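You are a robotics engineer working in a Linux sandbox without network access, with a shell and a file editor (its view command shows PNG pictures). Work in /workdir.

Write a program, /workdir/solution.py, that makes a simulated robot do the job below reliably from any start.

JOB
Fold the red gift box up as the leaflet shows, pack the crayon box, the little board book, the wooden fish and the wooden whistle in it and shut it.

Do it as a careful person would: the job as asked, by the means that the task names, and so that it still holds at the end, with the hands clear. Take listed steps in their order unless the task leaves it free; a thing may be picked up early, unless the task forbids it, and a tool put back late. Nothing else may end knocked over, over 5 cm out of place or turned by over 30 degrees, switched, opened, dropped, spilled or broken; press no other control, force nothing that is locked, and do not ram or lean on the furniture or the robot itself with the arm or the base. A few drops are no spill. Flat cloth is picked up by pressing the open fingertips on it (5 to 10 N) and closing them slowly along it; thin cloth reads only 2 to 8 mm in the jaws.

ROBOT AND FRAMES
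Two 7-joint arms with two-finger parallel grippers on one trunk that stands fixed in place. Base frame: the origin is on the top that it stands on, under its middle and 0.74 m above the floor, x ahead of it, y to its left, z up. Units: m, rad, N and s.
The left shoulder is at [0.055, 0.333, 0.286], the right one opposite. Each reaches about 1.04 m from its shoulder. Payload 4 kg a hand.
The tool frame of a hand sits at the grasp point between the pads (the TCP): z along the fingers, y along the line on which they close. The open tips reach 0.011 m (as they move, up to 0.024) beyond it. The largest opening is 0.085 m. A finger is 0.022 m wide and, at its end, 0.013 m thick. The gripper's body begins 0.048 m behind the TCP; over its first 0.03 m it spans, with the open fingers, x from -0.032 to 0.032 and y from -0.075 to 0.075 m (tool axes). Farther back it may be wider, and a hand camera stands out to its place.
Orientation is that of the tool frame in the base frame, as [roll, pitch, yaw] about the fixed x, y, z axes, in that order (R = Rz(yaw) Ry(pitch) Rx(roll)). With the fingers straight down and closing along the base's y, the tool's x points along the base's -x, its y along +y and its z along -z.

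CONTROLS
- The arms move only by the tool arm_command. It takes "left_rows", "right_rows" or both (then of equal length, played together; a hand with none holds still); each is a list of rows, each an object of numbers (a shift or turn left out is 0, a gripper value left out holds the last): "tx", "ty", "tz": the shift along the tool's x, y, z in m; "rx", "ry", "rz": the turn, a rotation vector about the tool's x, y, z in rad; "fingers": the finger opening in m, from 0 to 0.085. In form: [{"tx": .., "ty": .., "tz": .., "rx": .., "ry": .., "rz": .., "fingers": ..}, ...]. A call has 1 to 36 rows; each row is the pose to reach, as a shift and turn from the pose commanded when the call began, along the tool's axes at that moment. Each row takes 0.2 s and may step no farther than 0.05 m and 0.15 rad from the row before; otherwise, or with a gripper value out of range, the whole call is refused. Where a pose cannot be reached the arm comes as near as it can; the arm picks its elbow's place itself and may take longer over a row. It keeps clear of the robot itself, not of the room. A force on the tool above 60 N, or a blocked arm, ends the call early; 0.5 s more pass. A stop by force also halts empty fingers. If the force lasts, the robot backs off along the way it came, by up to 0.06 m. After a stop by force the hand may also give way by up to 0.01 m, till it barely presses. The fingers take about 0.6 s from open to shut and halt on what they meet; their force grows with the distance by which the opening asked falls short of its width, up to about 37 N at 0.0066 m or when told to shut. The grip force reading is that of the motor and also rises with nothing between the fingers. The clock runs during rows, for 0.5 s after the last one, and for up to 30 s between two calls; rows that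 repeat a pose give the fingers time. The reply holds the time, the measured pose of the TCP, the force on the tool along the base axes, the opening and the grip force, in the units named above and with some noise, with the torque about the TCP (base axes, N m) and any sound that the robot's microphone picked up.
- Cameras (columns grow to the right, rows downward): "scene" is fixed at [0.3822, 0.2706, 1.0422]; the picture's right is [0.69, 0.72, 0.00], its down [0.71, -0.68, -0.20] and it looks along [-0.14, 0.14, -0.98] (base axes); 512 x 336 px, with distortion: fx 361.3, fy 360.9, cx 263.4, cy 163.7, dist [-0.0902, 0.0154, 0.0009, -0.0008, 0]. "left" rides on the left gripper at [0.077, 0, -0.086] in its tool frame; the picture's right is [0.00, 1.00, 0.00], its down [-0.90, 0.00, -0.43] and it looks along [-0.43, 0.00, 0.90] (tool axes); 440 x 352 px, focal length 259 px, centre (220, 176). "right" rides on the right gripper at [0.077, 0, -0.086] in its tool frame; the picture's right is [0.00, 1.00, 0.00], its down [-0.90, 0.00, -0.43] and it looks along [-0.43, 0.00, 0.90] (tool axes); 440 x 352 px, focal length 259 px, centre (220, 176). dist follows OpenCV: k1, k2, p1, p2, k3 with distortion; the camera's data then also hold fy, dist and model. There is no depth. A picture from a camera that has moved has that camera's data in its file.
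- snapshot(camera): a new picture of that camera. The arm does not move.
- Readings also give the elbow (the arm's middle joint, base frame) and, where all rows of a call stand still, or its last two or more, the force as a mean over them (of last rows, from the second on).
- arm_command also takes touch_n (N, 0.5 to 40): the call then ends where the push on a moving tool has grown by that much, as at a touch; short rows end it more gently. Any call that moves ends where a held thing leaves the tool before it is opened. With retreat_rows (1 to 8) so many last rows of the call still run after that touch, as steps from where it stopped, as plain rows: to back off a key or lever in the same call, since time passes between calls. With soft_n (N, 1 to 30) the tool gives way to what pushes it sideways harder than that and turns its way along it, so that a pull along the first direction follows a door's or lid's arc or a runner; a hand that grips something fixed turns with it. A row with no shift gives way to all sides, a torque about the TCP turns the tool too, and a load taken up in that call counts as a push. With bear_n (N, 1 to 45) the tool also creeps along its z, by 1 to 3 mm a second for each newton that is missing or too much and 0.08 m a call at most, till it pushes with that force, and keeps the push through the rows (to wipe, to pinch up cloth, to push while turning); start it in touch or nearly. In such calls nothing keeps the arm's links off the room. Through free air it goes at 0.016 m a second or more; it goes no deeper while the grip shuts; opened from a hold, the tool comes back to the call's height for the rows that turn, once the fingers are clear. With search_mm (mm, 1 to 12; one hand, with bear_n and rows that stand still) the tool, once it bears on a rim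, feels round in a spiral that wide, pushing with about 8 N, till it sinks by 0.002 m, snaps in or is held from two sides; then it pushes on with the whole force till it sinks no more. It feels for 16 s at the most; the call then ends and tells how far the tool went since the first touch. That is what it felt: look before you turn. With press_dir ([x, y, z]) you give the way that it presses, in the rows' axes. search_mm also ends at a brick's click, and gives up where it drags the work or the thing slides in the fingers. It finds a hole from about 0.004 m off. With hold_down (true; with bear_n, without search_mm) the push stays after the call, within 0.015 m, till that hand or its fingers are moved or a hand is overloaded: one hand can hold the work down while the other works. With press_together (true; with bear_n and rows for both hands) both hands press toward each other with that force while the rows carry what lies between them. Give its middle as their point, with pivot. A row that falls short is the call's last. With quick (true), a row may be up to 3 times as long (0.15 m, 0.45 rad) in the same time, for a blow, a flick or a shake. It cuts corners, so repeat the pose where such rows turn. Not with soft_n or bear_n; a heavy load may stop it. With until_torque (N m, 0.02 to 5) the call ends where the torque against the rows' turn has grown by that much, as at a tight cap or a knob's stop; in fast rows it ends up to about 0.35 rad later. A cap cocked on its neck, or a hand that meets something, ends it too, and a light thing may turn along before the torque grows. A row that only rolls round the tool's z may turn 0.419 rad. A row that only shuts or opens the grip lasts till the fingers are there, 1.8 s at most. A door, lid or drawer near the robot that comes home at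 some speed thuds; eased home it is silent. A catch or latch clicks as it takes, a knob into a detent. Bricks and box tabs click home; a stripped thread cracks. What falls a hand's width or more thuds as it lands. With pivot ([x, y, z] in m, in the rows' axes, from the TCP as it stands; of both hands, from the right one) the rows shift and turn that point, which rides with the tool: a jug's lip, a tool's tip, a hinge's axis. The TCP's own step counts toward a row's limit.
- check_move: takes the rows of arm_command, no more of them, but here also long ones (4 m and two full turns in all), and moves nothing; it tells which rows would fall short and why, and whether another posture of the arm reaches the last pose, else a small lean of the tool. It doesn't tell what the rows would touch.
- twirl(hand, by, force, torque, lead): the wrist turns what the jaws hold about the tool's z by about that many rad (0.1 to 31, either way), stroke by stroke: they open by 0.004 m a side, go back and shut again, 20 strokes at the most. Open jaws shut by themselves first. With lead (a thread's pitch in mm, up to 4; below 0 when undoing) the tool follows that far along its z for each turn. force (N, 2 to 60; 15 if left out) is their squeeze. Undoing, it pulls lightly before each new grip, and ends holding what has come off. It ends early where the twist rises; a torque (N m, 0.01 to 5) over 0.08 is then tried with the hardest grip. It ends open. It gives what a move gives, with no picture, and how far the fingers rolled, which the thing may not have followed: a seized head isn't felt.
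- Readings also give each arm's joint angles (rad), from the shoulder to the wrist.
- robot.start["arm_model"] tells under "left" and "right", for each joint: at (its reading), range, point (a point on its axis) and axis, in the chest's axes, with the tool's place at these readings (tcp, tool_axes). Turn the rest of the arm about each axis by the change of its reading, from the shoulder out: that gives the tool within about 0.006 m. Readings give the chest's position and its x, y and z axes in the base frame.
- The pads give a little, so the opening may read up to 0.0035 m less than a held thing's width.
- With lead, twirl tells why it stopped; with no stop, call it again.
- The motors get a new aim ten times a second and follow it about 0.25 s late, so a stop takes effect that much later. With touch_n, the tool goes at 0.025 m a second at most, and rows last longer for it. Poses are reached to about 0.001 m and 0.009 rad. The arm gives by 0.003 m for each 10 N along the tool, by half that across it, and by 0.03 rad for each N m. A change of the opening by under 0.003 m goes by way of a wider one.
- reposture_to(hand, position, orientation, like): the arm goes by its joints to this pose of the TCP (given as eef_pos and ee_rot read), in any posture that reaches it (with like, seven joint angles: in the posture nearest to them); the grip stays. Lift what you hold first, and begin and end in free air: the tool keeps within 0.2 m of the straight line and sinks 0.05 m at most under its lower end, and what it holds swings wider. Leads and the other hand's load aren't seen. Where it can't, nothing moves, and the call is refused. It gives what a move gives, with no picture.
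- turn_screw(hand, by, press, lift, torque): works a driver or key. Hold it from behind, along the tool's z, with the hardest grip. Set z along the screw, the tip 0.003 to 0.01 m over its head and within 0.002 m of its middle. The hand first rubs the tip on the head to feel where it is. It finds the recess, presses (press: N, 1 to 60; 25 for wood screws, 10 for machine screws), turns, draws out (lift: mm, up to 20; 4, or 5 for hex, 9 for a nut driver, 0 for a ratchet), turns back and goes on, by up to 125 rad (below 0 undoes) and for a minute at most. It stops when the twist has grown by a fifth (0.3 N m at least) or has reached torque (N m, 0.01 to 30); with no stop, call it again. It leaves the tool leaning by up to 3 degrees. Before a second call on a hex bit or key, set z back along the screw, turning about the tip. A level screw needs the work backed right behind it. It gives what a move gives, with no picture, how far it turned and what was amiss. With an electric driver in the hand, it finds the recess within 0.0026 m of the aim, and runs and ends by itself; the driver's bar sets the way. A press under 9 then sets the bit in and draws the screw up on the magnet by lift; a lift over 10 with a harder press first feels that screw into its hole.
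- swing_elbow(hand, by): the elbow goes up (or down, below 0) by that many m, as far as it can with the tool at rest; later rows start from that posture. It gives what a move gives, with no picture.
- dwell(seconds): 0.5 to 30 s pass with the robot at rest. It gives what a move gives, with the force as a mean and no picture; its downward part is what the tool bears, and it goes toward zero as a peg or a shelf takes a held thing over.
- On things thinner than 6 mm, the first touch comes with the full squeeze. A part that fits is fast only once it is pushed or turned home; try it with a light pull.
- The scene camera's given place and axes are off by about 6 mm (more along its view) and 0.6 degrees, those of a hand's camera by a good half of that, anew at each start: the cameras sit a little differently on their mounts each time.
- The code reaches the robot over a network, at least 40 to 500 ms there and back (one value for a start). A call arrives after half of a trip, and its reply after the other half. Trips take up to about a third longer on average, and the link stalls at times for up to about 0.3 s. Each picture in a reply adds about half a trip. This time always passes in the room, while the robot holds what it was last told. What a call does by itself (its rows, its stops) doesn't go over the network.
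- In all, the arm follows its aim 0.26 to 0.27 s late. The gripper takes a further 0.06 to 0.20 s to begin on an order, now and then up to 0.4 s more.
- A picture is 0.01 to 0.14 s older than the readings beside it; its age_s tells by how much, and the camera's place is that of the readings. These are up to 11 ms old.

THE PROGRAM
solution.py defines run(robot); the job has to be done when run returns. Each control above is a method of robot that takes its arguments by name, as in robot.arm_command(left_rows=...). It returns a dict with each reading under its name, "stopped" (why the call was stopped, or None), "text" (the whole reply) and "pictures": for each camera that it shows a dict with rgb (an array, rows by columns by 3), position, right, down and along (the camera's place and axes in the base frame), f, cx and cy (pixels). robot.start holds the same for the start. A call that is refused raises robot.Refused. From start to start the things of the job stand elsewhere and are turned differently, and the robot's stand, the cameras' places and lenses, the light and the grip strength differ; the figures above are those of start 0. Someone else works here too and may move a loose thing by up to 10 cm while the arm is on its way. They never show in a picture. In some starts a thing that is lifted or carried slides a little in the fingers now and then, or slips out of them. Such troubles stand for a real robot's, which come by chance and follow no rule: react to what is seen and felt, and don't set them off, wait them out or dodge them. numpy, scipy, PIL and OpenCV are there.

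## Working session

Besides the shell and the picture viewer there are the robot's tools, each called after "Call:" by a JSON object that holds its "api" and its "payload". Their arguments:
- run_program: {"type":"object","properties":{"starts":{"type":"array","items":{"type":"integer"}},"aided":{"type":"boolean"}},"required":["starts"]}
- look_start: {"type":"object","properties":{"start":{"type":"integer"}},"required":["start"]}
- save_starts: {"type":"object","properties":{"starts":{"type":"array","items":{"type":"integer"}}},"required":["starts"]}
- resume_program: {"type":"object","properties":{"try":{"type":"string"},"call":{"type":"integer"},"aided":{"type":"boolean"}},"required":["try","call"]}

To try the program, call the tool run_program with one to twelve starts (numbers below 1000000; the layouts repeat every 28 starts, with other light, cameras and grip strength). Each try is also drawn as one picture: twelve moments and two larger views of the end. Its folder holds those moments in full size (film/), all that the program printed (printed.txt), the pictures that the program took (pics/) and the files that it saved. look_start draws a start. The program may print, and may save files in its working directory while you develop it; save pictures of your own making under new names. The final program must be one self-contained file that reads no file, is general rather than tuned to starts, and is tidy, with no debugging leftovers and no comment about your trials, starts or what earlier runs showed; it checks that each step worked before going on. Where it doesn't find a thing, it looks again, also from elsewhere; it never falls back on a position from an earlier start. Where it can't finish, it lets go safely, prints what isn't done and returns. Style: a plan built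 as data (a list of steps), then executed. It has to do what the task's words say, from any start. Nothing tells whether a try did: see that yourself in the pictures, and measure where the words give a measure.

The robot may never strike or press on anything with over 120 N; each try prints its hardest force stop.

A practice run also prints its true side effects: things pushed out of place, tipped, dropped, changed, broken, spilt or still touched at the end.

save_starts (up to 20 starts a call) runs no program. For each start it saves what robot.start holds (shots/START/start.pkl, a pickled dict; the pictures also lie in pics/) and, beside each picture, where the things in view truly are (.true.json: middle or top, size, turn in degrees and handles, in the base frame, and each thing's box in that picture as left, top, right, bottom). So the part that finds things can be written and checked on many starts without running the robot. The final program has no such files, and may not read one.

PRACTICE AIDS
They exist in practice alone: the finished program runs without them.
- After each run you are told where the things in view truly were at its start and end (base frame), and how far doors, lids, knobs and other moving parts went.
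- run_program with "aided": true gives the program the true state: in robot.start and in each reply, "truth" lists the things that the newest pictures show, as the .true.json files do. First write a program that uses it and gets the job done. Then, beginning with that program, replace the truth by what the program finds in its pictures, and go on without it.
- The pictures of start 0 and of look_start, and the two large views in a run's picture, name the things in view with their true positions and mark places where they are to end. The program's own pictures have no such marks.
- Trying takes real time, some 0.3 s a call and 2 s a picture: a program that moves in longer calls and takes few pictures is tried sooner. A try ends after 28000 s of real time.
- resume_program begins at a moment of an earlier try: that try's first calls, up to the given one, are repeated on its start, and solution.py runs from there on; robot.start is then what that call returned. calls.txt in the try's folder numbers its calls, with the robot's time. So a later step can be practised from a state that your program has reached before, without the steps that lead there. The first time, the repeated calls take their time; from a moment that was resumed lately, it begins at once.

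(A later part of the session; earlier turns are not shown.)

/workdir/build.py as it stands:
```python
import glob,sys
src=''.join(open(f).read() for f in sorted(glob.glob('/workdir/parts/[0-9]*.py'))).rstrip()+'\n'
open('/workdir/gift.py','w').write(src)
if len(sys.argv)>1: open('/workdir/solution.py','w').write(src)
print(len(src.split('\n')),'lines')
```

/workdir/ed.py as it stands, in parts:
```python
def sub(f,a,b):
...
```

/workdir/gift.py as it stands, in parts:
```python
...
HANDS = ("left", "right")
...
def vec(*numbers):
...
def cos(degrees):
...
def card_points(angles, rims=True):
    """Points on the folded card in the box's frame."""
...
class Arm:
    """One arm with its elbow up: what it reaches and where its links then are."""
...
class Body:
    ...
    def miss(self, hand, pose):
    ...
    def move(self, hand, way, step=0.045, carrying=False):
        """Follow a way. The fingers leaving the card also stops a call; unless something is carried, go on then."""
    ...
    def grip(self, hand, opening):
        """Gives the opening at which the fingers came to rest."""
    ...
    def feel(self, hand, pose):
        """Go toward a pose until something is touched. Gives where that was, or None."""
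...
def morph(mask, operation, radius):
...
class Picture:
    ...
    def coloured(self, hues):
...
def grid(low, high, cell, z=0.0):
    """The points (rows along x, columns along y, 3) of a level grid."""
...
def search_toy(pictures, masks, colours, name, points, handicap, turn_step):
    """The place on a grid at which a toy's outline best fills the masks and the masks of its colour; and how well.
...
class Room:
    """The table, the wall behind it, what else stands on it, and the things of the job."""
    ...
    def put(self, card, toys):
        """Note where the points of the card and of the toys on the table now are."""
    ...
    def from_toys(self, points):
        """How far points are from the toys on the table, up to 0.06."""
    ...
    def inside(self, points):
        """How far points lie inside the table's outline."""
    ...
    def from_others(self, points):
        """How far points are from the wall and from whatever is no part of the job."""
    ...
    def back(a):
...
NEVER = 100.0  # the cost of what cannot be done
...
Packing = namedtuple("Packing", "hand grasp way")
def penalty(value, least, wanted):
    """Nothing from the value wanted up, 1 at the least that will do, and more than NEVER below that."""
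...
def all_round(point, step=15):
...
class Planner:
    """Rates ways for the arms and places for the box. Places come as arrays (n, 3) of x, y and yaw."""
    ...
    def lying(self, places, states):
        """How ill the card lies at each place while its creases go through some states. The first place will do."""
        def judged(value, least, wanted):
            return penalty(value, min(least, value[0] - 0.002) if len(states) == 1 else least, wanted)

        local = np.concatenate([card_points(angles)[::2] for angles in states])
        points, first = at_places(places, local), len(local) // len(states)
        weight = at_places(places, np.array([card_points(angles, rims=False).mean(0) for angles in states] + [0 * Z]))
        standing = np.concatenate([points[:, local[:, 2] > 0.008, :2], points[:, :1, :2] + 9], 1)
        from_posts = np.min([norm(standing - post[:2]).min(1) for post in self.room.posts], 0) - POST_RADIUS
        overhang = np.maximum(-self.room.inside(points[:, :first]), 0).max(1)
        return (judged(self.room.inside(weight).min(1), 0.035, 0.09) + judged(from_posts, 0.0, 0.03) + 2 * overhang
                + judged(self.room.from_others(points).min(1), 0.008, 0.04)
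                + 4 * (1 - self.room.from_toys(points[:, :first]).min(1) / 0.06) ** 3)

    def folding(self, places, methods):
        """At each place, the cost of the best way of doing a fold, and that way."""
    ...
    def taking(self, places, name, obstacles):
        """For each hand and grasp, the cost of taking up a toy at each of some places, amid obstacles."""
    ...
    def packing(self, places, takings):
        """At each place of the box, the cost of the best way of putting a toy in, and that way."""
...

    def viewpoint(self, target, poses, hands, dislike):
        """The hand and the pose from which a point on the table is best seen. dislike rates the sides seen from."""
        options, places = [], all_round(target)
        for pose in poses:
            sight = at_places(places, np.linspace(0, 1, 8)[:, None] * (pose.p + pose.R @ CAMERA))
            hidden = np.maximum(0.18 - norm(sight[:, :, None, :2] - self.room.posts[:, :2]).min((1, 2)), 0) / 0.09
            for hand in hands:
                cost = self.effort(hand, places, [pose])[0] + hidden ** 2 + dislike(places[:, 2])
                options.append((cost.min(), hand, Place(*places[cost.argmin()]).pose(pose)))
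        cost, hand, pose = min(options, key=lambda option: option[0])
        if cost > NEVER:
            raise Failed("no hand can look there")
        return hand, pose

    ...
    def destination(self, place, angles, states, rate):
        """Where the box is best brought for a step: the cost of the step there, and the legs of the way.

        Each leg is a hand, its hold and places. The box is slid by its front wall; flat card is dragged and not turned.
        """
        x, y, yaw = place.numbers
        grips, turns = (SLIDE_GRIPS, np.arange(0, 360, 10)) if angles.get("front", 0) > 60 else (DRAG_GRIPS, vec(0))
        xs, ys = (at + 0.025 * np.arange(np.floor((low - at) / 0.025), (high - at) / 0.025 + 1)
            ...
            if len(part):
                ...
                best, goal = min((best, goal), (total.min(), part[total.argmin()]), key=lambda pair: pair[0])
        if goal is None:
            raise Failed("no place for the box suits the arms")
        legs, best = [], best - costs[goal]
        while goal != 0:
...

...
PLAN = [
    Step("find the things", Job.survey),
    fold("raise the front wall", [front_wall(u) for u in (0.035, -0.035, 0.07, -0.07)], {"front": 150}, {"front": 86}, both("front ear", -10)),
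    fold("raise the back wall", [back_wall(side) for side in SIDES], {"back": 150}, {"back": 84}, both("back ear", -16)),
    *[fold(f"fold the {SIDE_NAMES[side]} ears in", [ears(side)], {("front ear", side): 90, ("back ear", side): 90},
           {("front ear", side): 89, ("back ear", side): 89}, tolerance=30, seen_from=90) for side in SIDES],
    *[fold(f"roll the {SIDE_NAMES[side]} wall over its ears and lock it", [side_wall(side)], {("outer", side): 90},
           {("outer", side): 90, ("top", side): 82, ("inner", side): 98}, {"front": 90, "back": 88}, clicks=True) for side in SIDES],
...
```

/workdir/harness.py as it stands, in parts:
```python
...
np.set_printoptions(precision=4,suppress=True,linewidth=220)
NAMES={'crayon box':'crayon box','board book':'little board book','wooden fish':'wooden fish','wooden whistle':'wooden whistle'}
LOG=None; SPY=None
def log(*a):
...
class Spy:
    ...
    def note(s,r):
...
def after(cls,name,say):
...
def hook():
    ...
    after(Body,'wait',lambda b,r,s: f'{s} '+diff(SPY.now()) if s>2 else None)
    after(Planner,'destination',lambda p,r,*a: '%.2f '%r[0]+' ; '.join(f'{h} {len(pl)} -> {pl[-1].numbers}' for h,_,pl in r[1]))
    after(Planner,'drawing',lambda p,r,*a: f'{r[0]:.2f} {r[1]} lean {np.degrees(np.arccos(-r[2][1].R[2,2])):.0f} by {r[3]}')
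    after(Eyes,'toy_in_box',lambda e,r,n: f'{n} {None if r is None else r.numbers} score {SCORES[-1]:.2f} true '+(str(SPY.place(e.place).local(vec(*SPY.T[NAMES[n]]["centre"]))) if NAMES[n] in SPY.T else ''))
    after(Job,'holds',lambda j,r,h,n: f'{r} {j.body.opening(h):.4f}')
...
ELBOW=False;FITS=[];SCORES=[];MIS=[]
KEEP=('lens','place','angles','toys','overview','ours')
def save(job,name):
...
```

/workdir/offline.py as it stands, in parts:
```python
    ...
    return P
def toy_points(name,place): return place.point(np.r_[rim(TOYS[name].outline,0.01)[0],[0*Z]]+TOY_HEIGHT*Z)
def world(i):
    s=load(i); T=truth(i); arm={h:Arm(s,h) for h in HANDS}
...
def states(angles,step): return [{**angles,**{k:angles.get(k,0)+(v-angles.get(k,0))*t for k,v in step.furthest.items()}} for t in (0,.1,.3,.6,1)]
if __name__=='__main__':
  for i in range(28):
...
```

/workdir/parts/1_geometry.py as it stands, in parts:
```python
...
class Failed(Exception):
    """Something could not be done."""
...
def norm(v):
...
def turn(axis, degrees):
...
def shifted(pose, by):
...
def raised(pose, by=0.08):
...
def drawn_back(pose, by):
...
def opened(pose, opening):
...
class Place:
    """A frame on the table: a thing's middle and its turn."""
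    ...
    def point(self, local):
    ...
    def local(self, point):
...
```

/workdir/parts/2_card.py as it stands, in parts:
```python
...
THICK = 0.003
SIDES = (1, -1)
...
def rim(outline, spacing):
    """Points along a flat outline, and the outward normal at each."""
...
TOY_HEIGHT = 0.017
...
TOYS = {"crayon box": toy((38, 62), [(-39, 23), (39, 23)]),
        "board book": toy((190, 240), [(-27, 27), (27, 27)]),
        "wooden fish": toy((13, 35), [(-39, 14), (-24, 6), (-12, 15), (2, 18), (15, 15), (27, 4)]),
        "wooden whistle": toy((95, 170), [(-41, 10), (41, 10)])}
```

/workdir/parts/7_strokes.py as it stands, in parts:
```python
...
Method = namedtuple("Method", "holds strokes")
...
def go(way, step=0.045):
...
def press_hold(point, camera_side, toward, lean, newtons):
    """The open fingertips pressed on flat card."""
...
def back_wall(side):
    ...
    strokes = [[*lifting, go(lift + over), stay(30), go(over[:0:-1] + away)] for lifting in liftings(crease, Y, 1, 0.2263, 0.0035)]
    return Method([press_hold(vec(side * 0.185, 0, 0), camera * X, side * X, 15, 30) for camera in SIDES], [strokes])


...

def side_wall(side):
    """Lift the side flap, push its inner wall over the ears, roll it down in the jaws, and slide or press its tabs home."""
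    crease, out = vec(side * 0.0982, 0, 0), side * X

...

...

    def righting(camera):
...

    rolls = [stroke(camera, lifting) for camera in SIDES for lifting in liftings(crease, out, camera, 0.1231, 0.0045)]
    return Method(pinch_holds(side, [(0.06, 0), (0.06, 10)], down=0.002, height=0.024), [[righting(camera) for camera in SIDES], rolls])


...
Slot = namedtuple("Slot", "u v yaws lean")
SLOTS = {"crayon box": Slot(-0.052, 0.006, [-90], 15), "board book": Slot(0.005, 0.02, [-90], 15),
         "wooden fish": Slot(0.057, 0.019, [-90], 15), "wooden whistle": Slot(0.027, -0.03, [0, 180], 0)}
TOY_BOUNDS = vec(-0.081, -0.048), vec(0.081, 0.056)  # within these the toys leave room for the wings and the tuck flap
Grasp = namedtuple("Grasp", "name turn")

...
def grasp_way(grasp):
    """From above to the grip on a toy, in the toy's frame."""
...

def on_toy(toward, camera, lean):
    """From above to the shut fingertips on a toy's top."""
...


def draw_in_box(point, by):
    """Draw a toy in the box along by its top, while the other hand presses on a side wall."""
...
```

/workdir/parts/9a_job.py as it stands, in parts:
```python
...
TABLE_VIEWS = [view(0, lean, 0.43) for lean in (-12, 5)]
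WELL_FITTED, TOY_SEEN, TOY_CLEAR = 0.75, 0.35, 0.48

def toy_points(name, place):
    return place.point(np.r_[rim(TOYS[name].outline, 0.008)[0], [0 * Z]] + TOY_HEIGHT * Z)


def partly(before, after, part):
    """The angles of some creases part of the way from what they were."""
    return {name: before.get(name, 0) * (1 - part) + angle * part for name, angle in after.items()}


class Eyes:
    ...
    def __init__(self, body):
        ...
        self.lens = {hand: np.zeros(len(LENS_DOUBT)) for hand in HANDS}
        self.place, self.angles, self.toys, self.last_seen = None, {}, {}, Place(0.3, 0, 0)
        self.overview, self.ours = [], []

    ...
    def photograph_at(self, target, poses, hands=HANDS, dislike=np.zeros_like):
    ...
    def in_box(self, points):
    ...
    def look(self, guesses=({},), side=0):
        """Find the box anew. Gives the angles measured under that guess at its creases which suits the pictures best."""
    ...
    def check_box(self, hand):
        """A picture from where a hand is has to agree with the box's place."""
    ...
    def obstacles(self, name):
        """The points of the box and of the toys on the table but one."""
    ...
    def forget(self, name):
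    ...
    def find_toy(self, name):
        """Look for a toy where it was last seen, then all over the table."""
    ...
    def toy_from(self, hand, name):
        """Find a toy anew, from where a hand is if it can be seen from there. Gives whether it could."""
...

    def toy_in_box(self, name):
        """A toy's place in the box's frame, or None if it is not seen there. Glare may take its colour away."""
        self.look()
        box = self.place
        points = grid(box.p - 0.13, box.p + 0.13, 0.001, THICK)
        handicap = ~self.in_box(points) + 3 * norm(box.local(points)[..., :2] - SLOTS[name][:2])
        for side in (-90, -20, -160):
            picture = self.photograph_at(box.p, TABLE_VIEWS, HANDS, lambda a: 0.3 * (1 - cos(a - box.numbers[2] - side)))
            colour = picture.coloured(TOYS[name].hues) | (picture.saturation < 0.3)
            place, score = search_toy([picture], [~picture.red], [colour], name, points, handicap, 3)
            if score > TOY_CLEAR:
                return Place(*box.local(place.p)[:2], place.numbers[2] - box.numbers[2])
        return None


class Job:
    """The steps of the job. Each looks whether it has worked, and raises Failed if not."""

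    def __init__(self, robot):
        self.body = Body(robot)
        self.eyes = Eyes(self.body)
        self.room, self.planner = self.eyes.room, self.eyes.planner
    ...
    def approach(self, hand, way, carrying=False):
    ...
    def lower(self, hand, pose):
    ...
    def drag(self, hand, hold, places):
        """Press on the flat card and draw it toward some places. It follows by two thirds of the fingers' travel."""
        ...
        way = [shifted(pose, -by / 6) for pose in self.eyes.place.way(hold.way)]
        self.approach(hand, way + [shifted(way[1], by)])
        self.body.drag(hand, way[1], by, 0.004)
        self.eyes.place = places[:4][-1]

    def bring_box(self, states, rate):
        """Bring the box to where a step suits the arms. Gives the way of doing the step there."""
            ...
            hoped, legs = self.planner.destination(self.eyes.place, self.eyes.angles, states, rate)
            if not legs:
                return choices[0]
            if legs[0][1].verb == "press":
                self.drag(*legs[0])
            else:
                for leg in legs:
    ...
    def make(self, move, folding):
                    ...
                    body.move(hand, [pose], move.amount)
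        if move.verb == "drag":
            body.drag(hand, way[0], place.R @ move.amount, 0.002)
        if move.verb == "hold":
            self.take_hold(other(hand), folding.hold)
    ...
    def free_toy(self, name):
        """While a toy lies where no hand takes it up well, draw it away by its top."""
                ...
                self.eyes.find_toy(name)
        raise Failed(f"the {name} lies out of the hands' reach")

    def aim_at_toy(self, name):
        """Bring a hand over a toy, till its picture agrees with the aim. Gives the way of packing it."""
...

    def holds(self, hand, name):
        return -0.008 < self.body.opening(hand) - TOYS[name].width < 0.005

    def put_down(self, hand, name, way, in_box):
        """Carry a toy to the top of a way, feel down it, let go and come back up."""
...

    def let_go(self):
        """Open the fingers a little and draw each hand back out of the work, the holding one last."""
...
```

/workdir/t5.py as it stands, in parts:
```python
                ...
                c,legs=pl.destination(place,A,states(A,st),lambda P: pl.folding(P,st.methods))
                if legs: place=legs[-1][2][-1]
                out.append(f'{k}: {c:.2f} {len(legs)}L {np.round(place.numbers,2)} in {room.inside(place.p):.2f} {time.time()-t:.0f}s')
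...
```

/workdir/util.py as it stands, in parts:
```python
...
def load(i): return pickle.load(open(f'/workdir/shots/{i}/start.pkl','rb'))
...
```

```bash
cd /workdir && cat ed.py && cp -r parts parts_062 && python - <<'E'
from ed import sub
# righting only for the first side wall
sub('7','''def side_wall(side):
    """Lift the side flap, push its inner wall over the ears, roll it down in the jaws, and slide or press its tabs home."""''','''def side_wall(side, first):
    """Lift the side flap, push its inner wall over the ears, roll it down in the jaws, and slide or press its tabs home.

    Till the first of these walls holds it, the back wall sags under the lid's weight, and is pushed upright beforehand.
    """''')
sub('7','''[[righting(camera) for camera in SIDES], rolls])''','''[[righting(camera) for camera in SIDES]] * first + [rolls])''')
sub('9b','[side_wall(side)]','[side_wall(side, side == SIDES[0])]')
sub('7','''    return Method([press_hold(vec(side * 0.185, 0, 0), camera * X, side * X, 15, 30) for camera in SIDES], [strokes])''',
'''    holds = [press_hold(vec(side * 0.185, 0, 0), camera * side * X, side * X, lean, 30) for camera, lean in ((1, 15), (-1, 28))]
    return Method(holds, [strokes])''')
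# slots
sub('7','"wooden fish": Slot(0.057, 0.019, [-90], 15)','"wooden fish": Slot(0.057, 0.022, [-90], 15)')
sub('7','''TOY_BOUNDS = vec(-0.081, -0.048), vec(0.081, 0.056)  # within these the toys leave room for the wings and the tuck flap
''','''TOY_BOUNDS = vec(-0.0755, -0.0425), vec(0.0755, 0.0555)  # within these the toys leave room for the fingers and the flaps
''')
s=open('parts/7_strokes.py').read()
i=s.index('def draw_in_box'); s=s[:i].rstrip('\n')+'\n\n\n'
s=s.replace('''def on_toy(''','''def slot_shifts(name, packed):
    """Where a toy may go, as shifts from its slot: on the floor if the packed toys leave it room, and on top of them."""
    slot = SLOTS[name]
    middle, half = vec(slot.u, slot.v), np.abs(turn(Z, slot.yaws[0]) @ np.ptp(TOYS[name].outline, axis=0))[:2] / 2
    shifts = grid((-0.012, -0.012), (0.0125, 0.0125), 0.001).reshape(-1, 3)
    spots = middle + shifts[:, :2]
    taken = np.concatenate([[X], *(toy_points(*toy) for toy in packed.items())])[:, :2]
    room = norm(np.maximum(np.abs(taken - spots[:, None]) - half, 0)).min(1)
    room[((spots - half < TOY_BOUNDS[0]) | (spots + half > TOY_BOUNDS[1])).any(1)] = -1
    best = np.argmax(np.minimum(room, 0.008) - 0.15 * norm(shifts))
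    on_top = vec(-0.036 - slot.u, np.clip(slot.v, -0.012, 0.006) - slot.v, TOY_HEIGHT)
    return [shifts[best]] * int(room[best] > 0.002) + [on_top] * bool(packed)


def on_toy(''')
open('parts/7_strokes.py','w').write(s)
sub('9a','''def toy_points(name, place):
    return place.point(np.r_[rim(TOYS[name].outline, 0.008)[0], [0 * Z]] + TOY_HEIGHT * Z)


''','')
s=open('parts/2_card.py').read().rstrip('\n')+'''


def toy_points(name, place):
    """Points round a toy's top, and its middle."""
    return place.point(np.r_[TOYS[name].outline, rim(TOYS[name].outline, 0.008)[0], [0 * Z]] + TOY_HEIGHT * Z)


'''
open('parts/2_card.py','w').write(s)
sub('9a','''        self.place, self.angles, self.toys, self.last_seen = None, {}, {}, Place(0.3, 0, 0)
        self.overview, self.ours = [], []''','''        self.place, self.angles = None, {}
        self.toys, self.packed, self.last_seen = {}, {}, Place(0.3, 0, 0)
        self.overview, self.ours = [], []''')
s=open('parts/9a_job.py').read()
i=s.index('    def toy_in_box'); j=s.index('class Job')
s=s[:i]+'''    def toy_in_box(self, name):
        """Whether a toy is seen in the box: beside the packed ones, where glare may pale it, or on top of them."""
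        self.look()
        box = self.place
        floor = grid(box.p - 0.13, box.p + 0.13, 0.001, THICK)
        taken = cKDTree(np.concatenate([[X], *(toy_points(*toy) for toy in self.packed.items())])[:, :2])
        crowded = taken.query(box.local(floor)[..., :2], distance_upper_bound=0.02)[0] < TOYS[name].width / 2 - 0.003
        for side in (-90, -20, -160):
            picture = self.photograph_at(box.p, TABLE_VIEWS, HANDS, lambda a: 0.3 * (1 - cos(a - box.numbers[2] - side)))
            colour = picture.coloured(TOYS[name].hues)
            patch = morph(colour, cv2.MORPH_CLOSE, 5)
            searches = [(~picture.red, colour | (picture.saturation < 0.3), floor, crowded), (patch, patch, floor + TOY_HEIGHT * Z, 0)]
            for mask, own, points, handicap in searches:
                place, score = search_toy([picture], [mask], [own], name, points, 1.0 * ~self.in_box(points) + handicap, 3)
                if score > TOY_CLEAR:
                    self.packed[name] = Place(*box.local(place.p)[:2], place.numbers[2] - box.numbers[2])
                    return True
        return False


'''+s[j:]
i=s.index('            self.approach(hand, way + [shifted(way[1], by)])\n            planned'); j=s.index('        raise Failed(f"the {name} lies out of')
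s=s[:i]+'''            self.approach(hand, way + [shifted(way[1], by)])
            self.body.drag(hand, way[1], by, 0.0015)
            self.eyes.toys[name] = Place(*self.eyes.toys[name].numbers + by / 2)
            self.eyes.find_toy(name)
'''+s[j:]
i=s.index('    def put_down'); j=s.index('    def let_go')
s=s[:i]+'''    def put_down(self, hand, name, way, early=1.0):
        """Feel down a way with a toy and let go, unless the toy meets something too early. Gives whether it was let go."""
        above, pose = (opened(pose, 0.0) for pose in way)
        self.body.move(hand, [above], carrying=True)
        if not self.holds(hand, name):
            raise Failed(f"the {name} slipped out of the fingers")
        touch = self.body.feel(hand, raised(pose, -0.002))
        if touch and touch.p[2] > pose.p[2] + early and self.holds(hand, name):
            self.body.move(hand, [above], carrying=True)
            return False
        self.body.grip(hand, TOYS[name].width + 0.006)
        self.body.move(hand, [opened(above, TOYS[name].width + 0.006)], 0.015)
        return True

    def put_in_box(self, hand, name, way):
        box = self.eyes.place
        self.approach(hand, box.way([opened(pose, 0.0) for pose in way]), carrying=True)
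        self.eyes.check_box(hand)
        for shift in slot_shifts(name, self.eyes.packed):
            if self.put_down(hand, name, box.way([shifted(pose, shift) for pose in way]), 0.007):
                return
        raise Failed(f"the {name} met something on its way into the box")

    def pack(self, step, again):
        name = step.toy
        if again and name not in self.eyes.toys and self.eyes.toy_in_box(name):
            return
        self.eyes.find_toy(name)
        self.free_toy(name)
        takings = self.takings(name)
        self.bring_box([self.eyes.angles], lambda places: self.planner.packing(places, takings))
        hand, grasp, way = self.aim_at_toy(name)
        above, pose = self.eyes.toys[name].way(grasp_way(grasp))
        self.body.move(hand, [above, drawn_back(pose, 0.03)])
        self.lower(hand, pose)
        self.body.grip(hand, 0.0)
        if not self.holds(hand, name):
            raise Failed(f"the {name} is not between the fingers")
        self.eyes.forget(name)
        try:
            self.body.move(hand, [opened(above, 0.0)], 0.02, carrying=True)
            self.put_in_box(hand, name, way)
        except Failed:
            if self.holds(hand, name):
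                self.approach(hand, [opened(above, 0.0)], carrying=True)
                self.put_down(hand, name, [above, pose])
            raise
        if not self.eyes.toy_in_box(name):
            raise Failed(f"the {name} is not seen in the box")

'''+s[j:]
s=s.replace('''        if move.verb == "drag":
            body.drag(hand, way[0], place.R @ move.amount, 0.002)
''','')
open('parts/9a_job.py','w').write(s)
sub('8','''                + 4 * (1 - self.room.from_toys(points[:, :first]).min(1) / 0.06) ** 3)''','''                + judged(self.room.from_toys(np.maximum(points[:, :first], (-9, -9, TOY_HEIGHT))).min(1), 0.012, 0.05))''')
E
python build.py; python - <<'E'
import re
s=open('/workdir/offline.py').read()
s=s.replace("def toy_points(name,place): return place.point(np.r_[rim(TOYS[name].outline,0.01)[0],[0*Z]]+TOY_HEIGHT*Z)\n","")
open('/workdir/offline.py','w').write(s)
E
(OMP_NUM_THREADS=1 OPENBLAS_NUM_THREADS=1 python t5.py 6,26,1,7,14,18,19 1,2,3,4,5,6 > v/o1.txt 2>&1 &) ; OMP_NUM_THREADS=1 OPENBLAS_NUM_THREADS=1 timeout 560 python t5.py 20,22,24,25,27,0,2 1,2,3,4,5,6 > v/o2.txt 2>&1; cat v/o1.txt v/o2.txt | sed -e 's/  */ /g' -e 's/\[ /[/g' -e 's/ in / /g'
```

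```text
def sub(f,a,b):
    f='/workdir/parts/'+f if '/' not in f else f
    import glob; f=glob.glob(f+'*')[0]
    s=open(f).read(); assert s.count(a)==1,(f,s.count(a),a); open(f,'w').write(s.replace(a,b))
1794 lines
6 1: 2.24 1L [0.08 -0.09 78. ] 0.27 2s | 2: NONE | 3: 1.23 1L [0.23 -0.37 98. ] 0.18 10s | 4: 1.45 2L [0.23 -0.44 88. ] 0.13 7s | 5: 4.09 1L [0.26 -0.37 78. ] 0.20 7s | 6: 2.29 1L [0.23 -0.44 88. ] 0.13 11s mem 144
26 1: 1.59 1L [0.19 0.31 28. ] 0.24 4s | 2: 1.09 2L [0.44 0.56 48. ] 0.22 17s | 3: 0.51 1L [0.31 0.41 48. ] 0.34 15s | 4: 2.31 2L [0.24 0.34 68. ] 0.28 15s | 5: 1.97 2L [0.31 0.44 38. ] 0.34 20s | 6: 2.60 1L [0.34 0.46 -82. ] 0.32 24s mem 155
1 1: 1.19 1L [0.26 -0.2 96. ] 0.11 3s | 2: 1.14 1L [0.24 -0.13 -124. ] 0.13 7s | 3: 0.59 1L [0.26 -0.35 96. ] 0.11 4s | 4: 0.41 1L [0.26 -0.15 176. ] 0.11 4s | 5: 1.73 1L [0.29 -0.13 -14. ] 0.08 8s | 6: 1.25 1L [0.26 -0.13 -174. ] 0.11 9s mem 155
7 1: 1.09 1L [0.26 -0.13 101. ] 0.10 3s | 2: 0.69 1L [0.18 -0.16 -39. ] 0.17 4s | 3: 0.58 1L [0.26 -0.01 11. ] 0.10 5s | 4: 0.51 1L [0.26 -0.13 171. ] 0.10 5s | 5: 1.33 1L [0.26 -0.06 1. ] 0.10 14s | 6: 1.28 1L [0.26 -0.11 -179. ] 0.10 15s mem 171
14 1: 1.38 1L [0.23 -0.04 -117. ] 0.14 1s | 2: 0.78 0L [0.23 -0.04 -117. ] 0.14 5s | 3: 0.52 1L [0.26 0.01 13. ] 0.11 7s | 4: 0.46 1L [0.26 -0.14 173. ] 0.11 7s | 5: 1.19 1L [0.28 -0.06 -7. ] 0.09 14s | 6: 1.29 1L [0.26 -0.11 -177. ] 0.11 15s mem 171
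18 1: 1.11 1L [0.29 -0.12 74. ] 0.09 3s | 2: 0.38 1L [0.21 -0.18 -46. ] 0.16 5s | 3: 0.63 1L [0.29 -0.02 4. ] 0.09 6s | 4: 0.42 1L [0.26 -0.15 174. ] 0.11 7s | 5: 1.20 1L [0.26 -0.05 -6. ] 0.11 13s | 6: 1.24 1L [0.26 -0.12 -176. ] 0.11 15s mem 178
19 1: 1.07 1L [0.24 -0.11 74. ] 0.14 3s | 2: 0.38 1L [0.22 -0.16 -46. ] 0.17 5s | 3: 0.57 1L [0.24 0.02 14. ] 0.14 8s | 4: 0.42 1L [0.26 -0.16 174. ] 0.12 8s | 5: 1.18 1L [0.26 -0.06 -6. ] 0.12 15s | 6: 1.24 1L [0.26 -0.13 -176. ] 0.12 15s mem 178
20 1: 1.66 1L [0.23 -0.14 -167. ] 0.14 4s | 2: 0.61 1L [0.23 -0.19 -57. ] 0.14 10s | 3: 0.67 1L [0.28 -0.04 3. ] 0.09 9s | 4: 0.44 1L [0.28 -0.17 173. ] 0.09 9s | 5: 1.19 1L [0.28 -0.07 -7. ] 0.09 18s | 6: 1.31 1L [0.26 -0.12 -177. ] 0.11 19s mem 159
22 1: 1.12 1L [0.21 -0.1 59. ] 0.16 5s | 2: 0.47 1L [0.21 -0.15 -41. ] 0.16 9s | 3: 0.56 1L [0.28 0. 9. ] 0.09 10s | 4: 0.44 1L [0.26 -0.12 179. ] 0.11 11s | 5: 1.18 1L [0.28 -0.05 -11. ] 0.09 20s | 6: 1.25 1L [0.28 -0.15 179. ] 0.09 23s mem 167
24 1: 1.06 1L [0.24 -0.16 101. ] 0.13 3s | 2: 0.56 1L [0.21 -0.18 -49. ] 0.16 5s | 3: 0.71 1L [0.29 -0.06 1. ] 0.08 5s | 4: 0.44 1L [0.26 -0.13 -179. ] 0.11 5s | 5: 1.21 1L [0.29 -0.08 -9. ] 0.08 9s | 6: 1.22 1L [0.26 -0.11 -179. ] 0.11 11s mem 167
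25 1: 1.20 0L [0.26 -0.18 74. ] 0.12 3s | 2: 0.41 1L [0.21 -0.15 -46. ] 0.17 5s | 3: 0.56 1L [0.26 -0. 14. ] 0.12 5s | 4: 0.44 1L [0.26 -0.13 174. ] 0.12 6s | 5: 1.19 1L [0.28 -0.08 -6. ] 0.09 11s | 6: 1.24 1L [0.26 -0.1 -176. ] 0.12 12s mem 174
27 1: 1.28 1L [0.27 -0.51 9. ] 0.11 1s | 2: 0.42 2L [0.22 -0.18 -51. ] 0.16 5s | 3: 0.72 1L [0.3 -0.06 -1. ] 0.08 5s | 4: 0.39 1L [0.27 -0.16 179. ] 0.11 5s | 5: 1.15 1L [0.27 -0.03 -11. ] 0.11 10s | 6: 1.21 1L [0.27 -0.13 179. ] 0.11 11s mem 174
0 1: 1.03 1L [0.28 0.13 70. ] 0.14 6s | 2: 0.25 1L [0.25 -0.07 -50. ] 0.17 10s | 3: 0.33 1L [0.28 0.16 0. ] 0.14 10s | 4: 0.33 1L [0.28 -0.14 -180. ] 0.14 11s | 5: 1.07 1L [0.28 -0.04 -10. ] 0.14 27s | 6: 1.08 1L [0.28 0.06 -170. ] 0.14 30s mem 184
2 1: 1.19 0L [0.29 0.16 51. ] 0.14 7s | 2: 0.19 1L [0.26 -0.06 -49. ] 0.17 9s | 3: 0.30 1L [0.26 0.14 1. ] 0.17 10s | 4: 0.37 1L [0.34 -0.14 111. ] 0.09 11s | 5: 1.07 1L [0.29 -0.09 -9. ] 0.14 24s | 6: 1.10 1L [0.26 -0.11 -179. ] 0.17 24s mem 187
```

```bash
cd /workdir && cat > t6.py <<'E'
from offline import *
import gzip,sys
def load_state(run,k):
    d,rd,aim,n,T=pickle.load(gzip.open(f'runs/{run}/state_{k}.pkl','rb')); return d,rd,aim
def drawmap(room,cards,toys,name='v/a.png',res=0.002):
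    pts=grid((-0.45,-0.95),(0.85,0.75),res); im=np.full(pts.shape[:2]+(3,),255,np.uint8)
    im[room.inside(pts)<0]=(190,150,110); im[room.from_others(pts)<0.005]=(120,120,120)
    px=lambda p:(int((p[1]+0.95)/res),int((p[0]+0.45)/res))
    for p in room.posts: cv2.circle(im,px(p),int(.05/res),(0,0,0),-1)
    for c,col in zip(cards,[(255,0,0),(255,150,0),(200,0,200),(0,160,160)]*9):
        for p in c: cv2.circle(im,px(p),1,col,-1)
    for t in toys:
        for p in t: cv2.circle(im,px(p),2,(0,150,0),-1)
    cv2.imwrite(name,im[::-1,::-1,::-1])
if __name__=='__main__':
    d,rd,aim=load_state('062_start6',1); s=load(6); arm={h:Arm(s,h) for h in HANDS}; room=Room(rd['posts']); room.__dict__.update(rd); pl=Planner(arm,room)
    A=d['angles']; P=d['place']; st=PLAN[2]; cards=[P.point(card_points(A))]
    room.put(cards[0],[])
    c,legs=pl.destination(P,A,states(A,st),lambda Q: pl.folding(Q,st.methods)); print(c,[(l[0],l[2][-1].numbers) for l in legs])
    cards+=[l[2][-1].point(card_points(A)) for l in legs]
    drawmap(room,cards,[toy_points(*t) for t in d['toys'].items()])
E
python t6.py
```

```text
0.2790332225225207 [('left', array([  0.324,  -0.318, 128.152])), ('right', array([  0.424,  -0.468, 138.152]))]
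```

View /workdir/v/a.png

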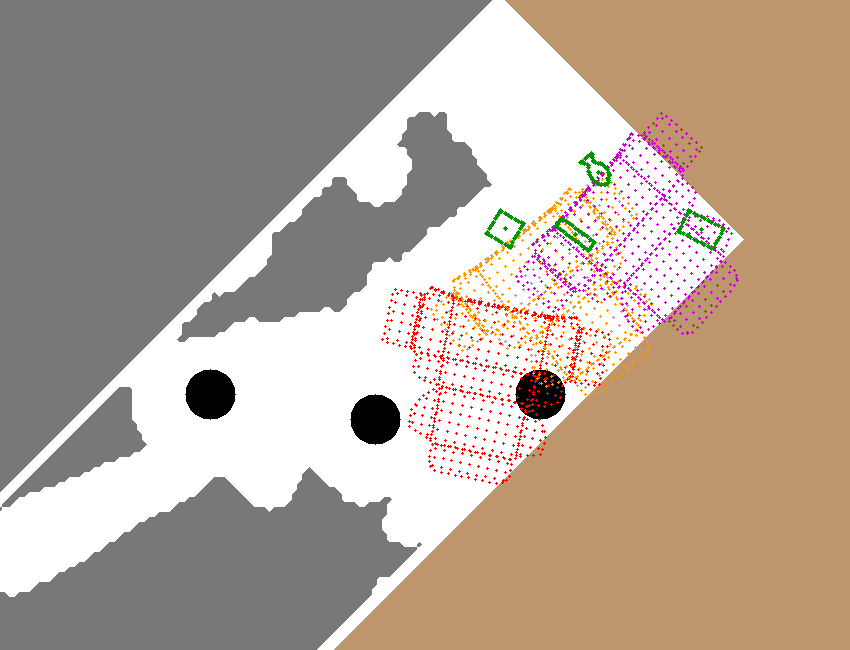

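```bash
cd /workdir && python - <<'E'
from ed import sub
sub('8','''    def viewpoint(self''','''    def setting_aside(self, name, takings, obstacles, track):
        """The cost of the best way of moving a toy to a bare part of the table away from a track, and that way."""
        spots = self.room.points[::3, ::3].reshape(-1, 3)
        from_track = track.query(spots)[0]
        free = np.minimum.reduce([self.room.inside(spots) - 0.015, self.room.from_others(spots), obstacles.query(spots)[0], from_track - 0.02])
        cramped = penalty(free, 0.055, 0.085) + penalty(from_track, 0, 0.3) + NEVER * (norm(spots) > 0.9)
        roomy = np.argsort(cramped)[:80]
        places = np.concatenate([all_round(spot, 30) for spot in spots[roomy]])
        options = []
        for (hand, grasp), cost in self.taking(places, name, obstacles).items():
            cost += takings[hand, grasp] + np.repeat(cramped[roomy], 12)
            options.append((cost.min(), Packing(hand, grasp, Place(*places[cost.argmin()]).way(grasp_way(grasp)))))
        return min(options, key=lambda option: option[0])

    def viewpoint(self''')
sub('8','''        if goal is None:
            raise Failed("no place for the box suits the arms")
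''','''        if goal is None:
            return NEVER, None
''')
sub('8','''the cost of the step there, and the legs of the way.''','''the cost of the step there, and the legs of the way, if there is one.''')
sub('9a','''            if not legs:
                return choices[0]
            if legs[0][1].verb == "press":
                self.drag(*legs[0])
''','''            if legs == []:
                return choices[0]
            if legs is None:
                hoped = self.clear_way(states, rate)
            elif legs[0][1].verb == "press":
                self.drag(*legs[0])
''')
sub('9a','''    def bring_box(self''','''    def clear_way(self, states, rate):
        """Plan as if no toys lay on the table, and set aside those that the box would meet. Gives the step's cost then."""
        eyes = self.eyes
        self.room.put(eyes.place.point(card_points(eyes.angles)), [])
        cost, legs = self.planner.destination(eyes.place, eyes.angles, states, rate)
        eyes.note()
        if legs is None:
            raise Failed("no place for the box suits the arms")
        places = [eyes.place] + [place for leg in legs for place in leg[2]]
        track = cKDTree(np.concatenate([place.point(card_points(eyes.angles)) for place in places]))
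        for name in [name for name, toy in eyes.toys.items() if track.query(toy_points(name, toy))[0].min() < 0.04]:
            try:
                self.carry(name, lambda takings: self.planner.setting_aside(name, takings, eyes.obstacles(name), track), self.put_on_table)
            finally:
                self.let_go()
                eyes.find_toy(name)
        return cost

    def bring_box(self''')
s=open('parts/9a_job.py').read()
i=s.index('    def aim_at_toy'); j=s.index('    def holds(')
s=s[:i]+'''    def aim_at_toy(self, name, choose):
        """Bring a hand over a toy, till its picture agrees with the aim. choose gives the best way of carrying it, and its cost."""
        hand = None
        for attempt in range(5):
            cost, choice = choose(self.takings(name))
            if cost > NEVER:
                break
            way = self.eyes.toys[name].way(grasp_way(choice.grasp))
            if hand == choice.hand and self.body.miss(hand, way[0]) < 0.025:
                return choice
            self.approach(choice.hand, way)
            hand = choice.hand if self.eyes.toy_from(choice.hand, name) else None
        raise Failed(f"the {name} is not where it can be taken up")

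'''+s[j:]
i=s.index('    def put_in_box'); j=s.index('    def let_go')
s=s[:i]+'''    def put_on_table(self, hand, name, way):
        self.approach(hand, [opened(pose, 0.0) for pose in way], carrying=True)
        self.eyes.last_seen = Place(*way[1].p[:2], 0)
        self.put_down(hand, name, way)

    def put_in_box(self, hand, name, way):
        box = self.eyes.place
        self.approach(hand, box.way([opened(pose, 0.0) for pose in way]), carrying=True)
        self.eyes.check_box(hand)
        for shift in slot_shifts(name, self.eyes.packed):
            if self.put_down(hand, name, box.way([shifted(pose, shift) for pose in way]), 0.007):
                return
        raise Failed(f"the {name} met something on its way into the box")

    def carry(self, name, choose, put):
        """Take a toy up and put it somewhere. If that fails while it is still held, put it back."""
        hand, grasp, way = self.aim_at_toy(name, choose)
        above, pose = self.eyes.toys[name].way(grasp_way(grasp))
        self.body.move(hand, [above, drawn_back(pose, 0.03)])
        self.lower(hand, pose)
        self.body.grip(hand, 0.0)
        if not self.holds(hand, name):
            raise Failed(f"the {name} is not between the fingers")
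        self.eyes.forget(name)
        try:
            self.body.move(hand, [opened(above, 0.0)], 0.02, carrying=True)
            put(hand, name, way)
        except Failed:
            if self.holds(hand, name):
                self.put_on_table(hand, name, [above, pose])
            raise

    def pack(self, step, again):
        def choose(takings):
            costs, choices = self.planner.packing(self.eyes.place.numbers[None], takings)
            return costs[0], choices[0]

        name = step.toy
        if again and name not in self.eyes.toys and self.eyes.toy_in_box(name):
            return
        self.eyes.find_toy(name)
        self.free_toy(name)
        takings = self.takings(name)
        self.bring_box([self.eyes.angles], lambda places: self.planner.packing(places, takings))
        self.carry(name, choose, self.put_in_box)
        if not self.eyes.toy_in_box(name):
            raise Failed(f"the {name} is not seen in the box")

'''+s[j:]
open('parts/9a_job.py','w').write(s)
sub('./harness.py','''    after(Planner,'destination',lambda p,r,*a: '%.2f '%r[0]+' ; '.join(f'{h} {len(pl)} -> {pl[-1].numbers}' for h,_,pl in r[1]))''','''    after(Planner,'destination',lambda p,r,*a: '%.2f '%r[0]+' ; '.join(f'{h} {len(pl)} -> {pl[-1].numbers}' for h,_,pl in r[1] or []))
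    after(Planner,'setting_aside',lambda p,r,n,*a: f'{n} {r[0]:.2f} {r[1].hand} {r[1].way[1].p}')
    ss=G.slot_shifts
    def slot_shifts(*a):
        r=ss(*a); log('  slot_shifts',[np.round(1000*x).tolist() for x in r]); return r
    G.slot_shifts=slot_shifts
    after(Job,'put_down',lambda j,r,*a: None if r else 'MET SOMETHING')''')
sub('./harness.py','''f'{n} {None if r is None else r.numbers} score''','''f'{n} {e.packed[n].numbers if r else None} score''')
sub('./harness.py',"KEEP=('lens',","KEEP=('packed','lens',")
sub('./t5.py',"                if legs: place","                if legs is None: raise Failed()\n                if legs: place")
E
python build.py; cat > t7.py <<'E'
from t6 import *
d,rd,aim=load_state('062_start6',1); s=load(6); arm={h:Arm(s,h) for h in HANDS}; room=Room(rd['posts']); room.__dict__.update(rd); pl=Planner(arm,room)
A=d['angles']; P=d['place']; st=PLAN[2]; cards=[P.point(card_points(A))]; toys=d['toys']
room.put(cards[0],[])
c,legs=pl.destination(P,A,states(A,st),lambda Q: pl.folding(Q,st.methods))
places=[P]+[p for l in legs for p in l[2]]; track=cKDTree(np.concatenate([p.point(card_points(A)) for p in places]))
for name in [n for n,t in toys.items() if track.query(toy_points(n,t))[0].min()<0.04]:
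    room.put(cards[0],[toy_points(*t) for t in toys.items()])
    ob=cKDTree(np.concatenate(cards[:1]+[toy_points(*t) for t in toys.items() if t[0]!=name])); t=time.time()
    tk=pl.taking(toys[name].numbers[None],name,ob)
    c,ch=pl.setting_aside(name,tk,ob,track); p=ch.way[1]
    print(name,min(v[0] for v in tk.values()),c,ch.hand,p.p,time.time()-t)
    R=p.R@grasp_way(ch.grasp)[1].R.T; toys[name]=Place(*(p.p-R@grasp_way(ch.grasp)[1].p)[:2],np.degrees(np.arctan2(R[1,0],R[0,0])))
for k in range(2,7):
    st=PLAN[k]; room.put(P.point(card_points(A)),[toy_points(*t) for t in toys.items()])
    c,legs=pl.destination(P,A,states(A,st),lambda Q: pl.folding(Q,st.methods))
    if legs: P=legs[-1][2][-1]
    print(k,c,P.numbers); 
    if k in (2,5): cards.append(P.point(card_points(A)))
    A={**A,**st.resting,**st.besides}
drawmap(room,cards,[toy_points(*t) for t in toys.items()],res=0.002)
for n in TOYS: print(n,slot_shifts(n,{'crayon box':Place(-.052,.006,90),'board book':Place(.005,.02,0),'wooden fish':Place(.056,.0066,-95)} if 'whi' in n else {} if 'cray' in n else {'crayon box':Place(-.049,.006,93)}))
E
python t7.py
```

```text
1840 lines
crayon box 0.0 0.020968890394283624 right [ 0.687 -0.225  0.031] 0.1643846035003662
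board book 0.3121647509897334 1.051522462519685 right [ 0.57  -0.285  0.029] 0.32970738410949707
wooden fish 0.0 0.3681701385158658 right [0.036 0.17  0.032] 0.1380000114440918
wooden whistle 0.4073960778588638 0.9454143459791537 right [0.12  0.08  0.034] 0.13357019424438477
2 0.2790332225225207 [  0.424  -0.468 138.152]
3 0.8847965151431754 [ 0.249 -0.393 98.152]
4 0.17975262984056095 [  0.324  -0.368 138.152]
5 2.2181300347233335 [  0.424  -0.368 -51.848]
6 1.9810162802005846 [  0.374  -0.318 -41.848]
crayon box [array([0., 0., 0.])]
board book [array([0.005, 0.   , 0.   ]), array([-0.041, -0.014,  0.017])]
wooden fish [array([0., 0., 0.]), array([-0.093, -0.016,  0.017])]
wooden whistle [array([-0.063,  0.018,  0.017])]
```

```bash
cd /workdir && python - <<'E'
from ed import sub
sub('7','np.minimum(room, 0.008) - 0.15','np.minimum(room, 0.005) - 0.15')
sub('7','int(room[best] > 0.002)','int(room[best] > 0.001)')
E
python build.py; cat solution.py
free -m | head -2
```

```text
1840 lines
import sys; sys.path.insert(0,'/workdir')
from harness import *
def run(robot):
    job,spy=begin(robot)
    steps(job,0)
               total        used        free      shared  buff/cache   available
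Mem:            3987         336        3577          13         295        3651
```

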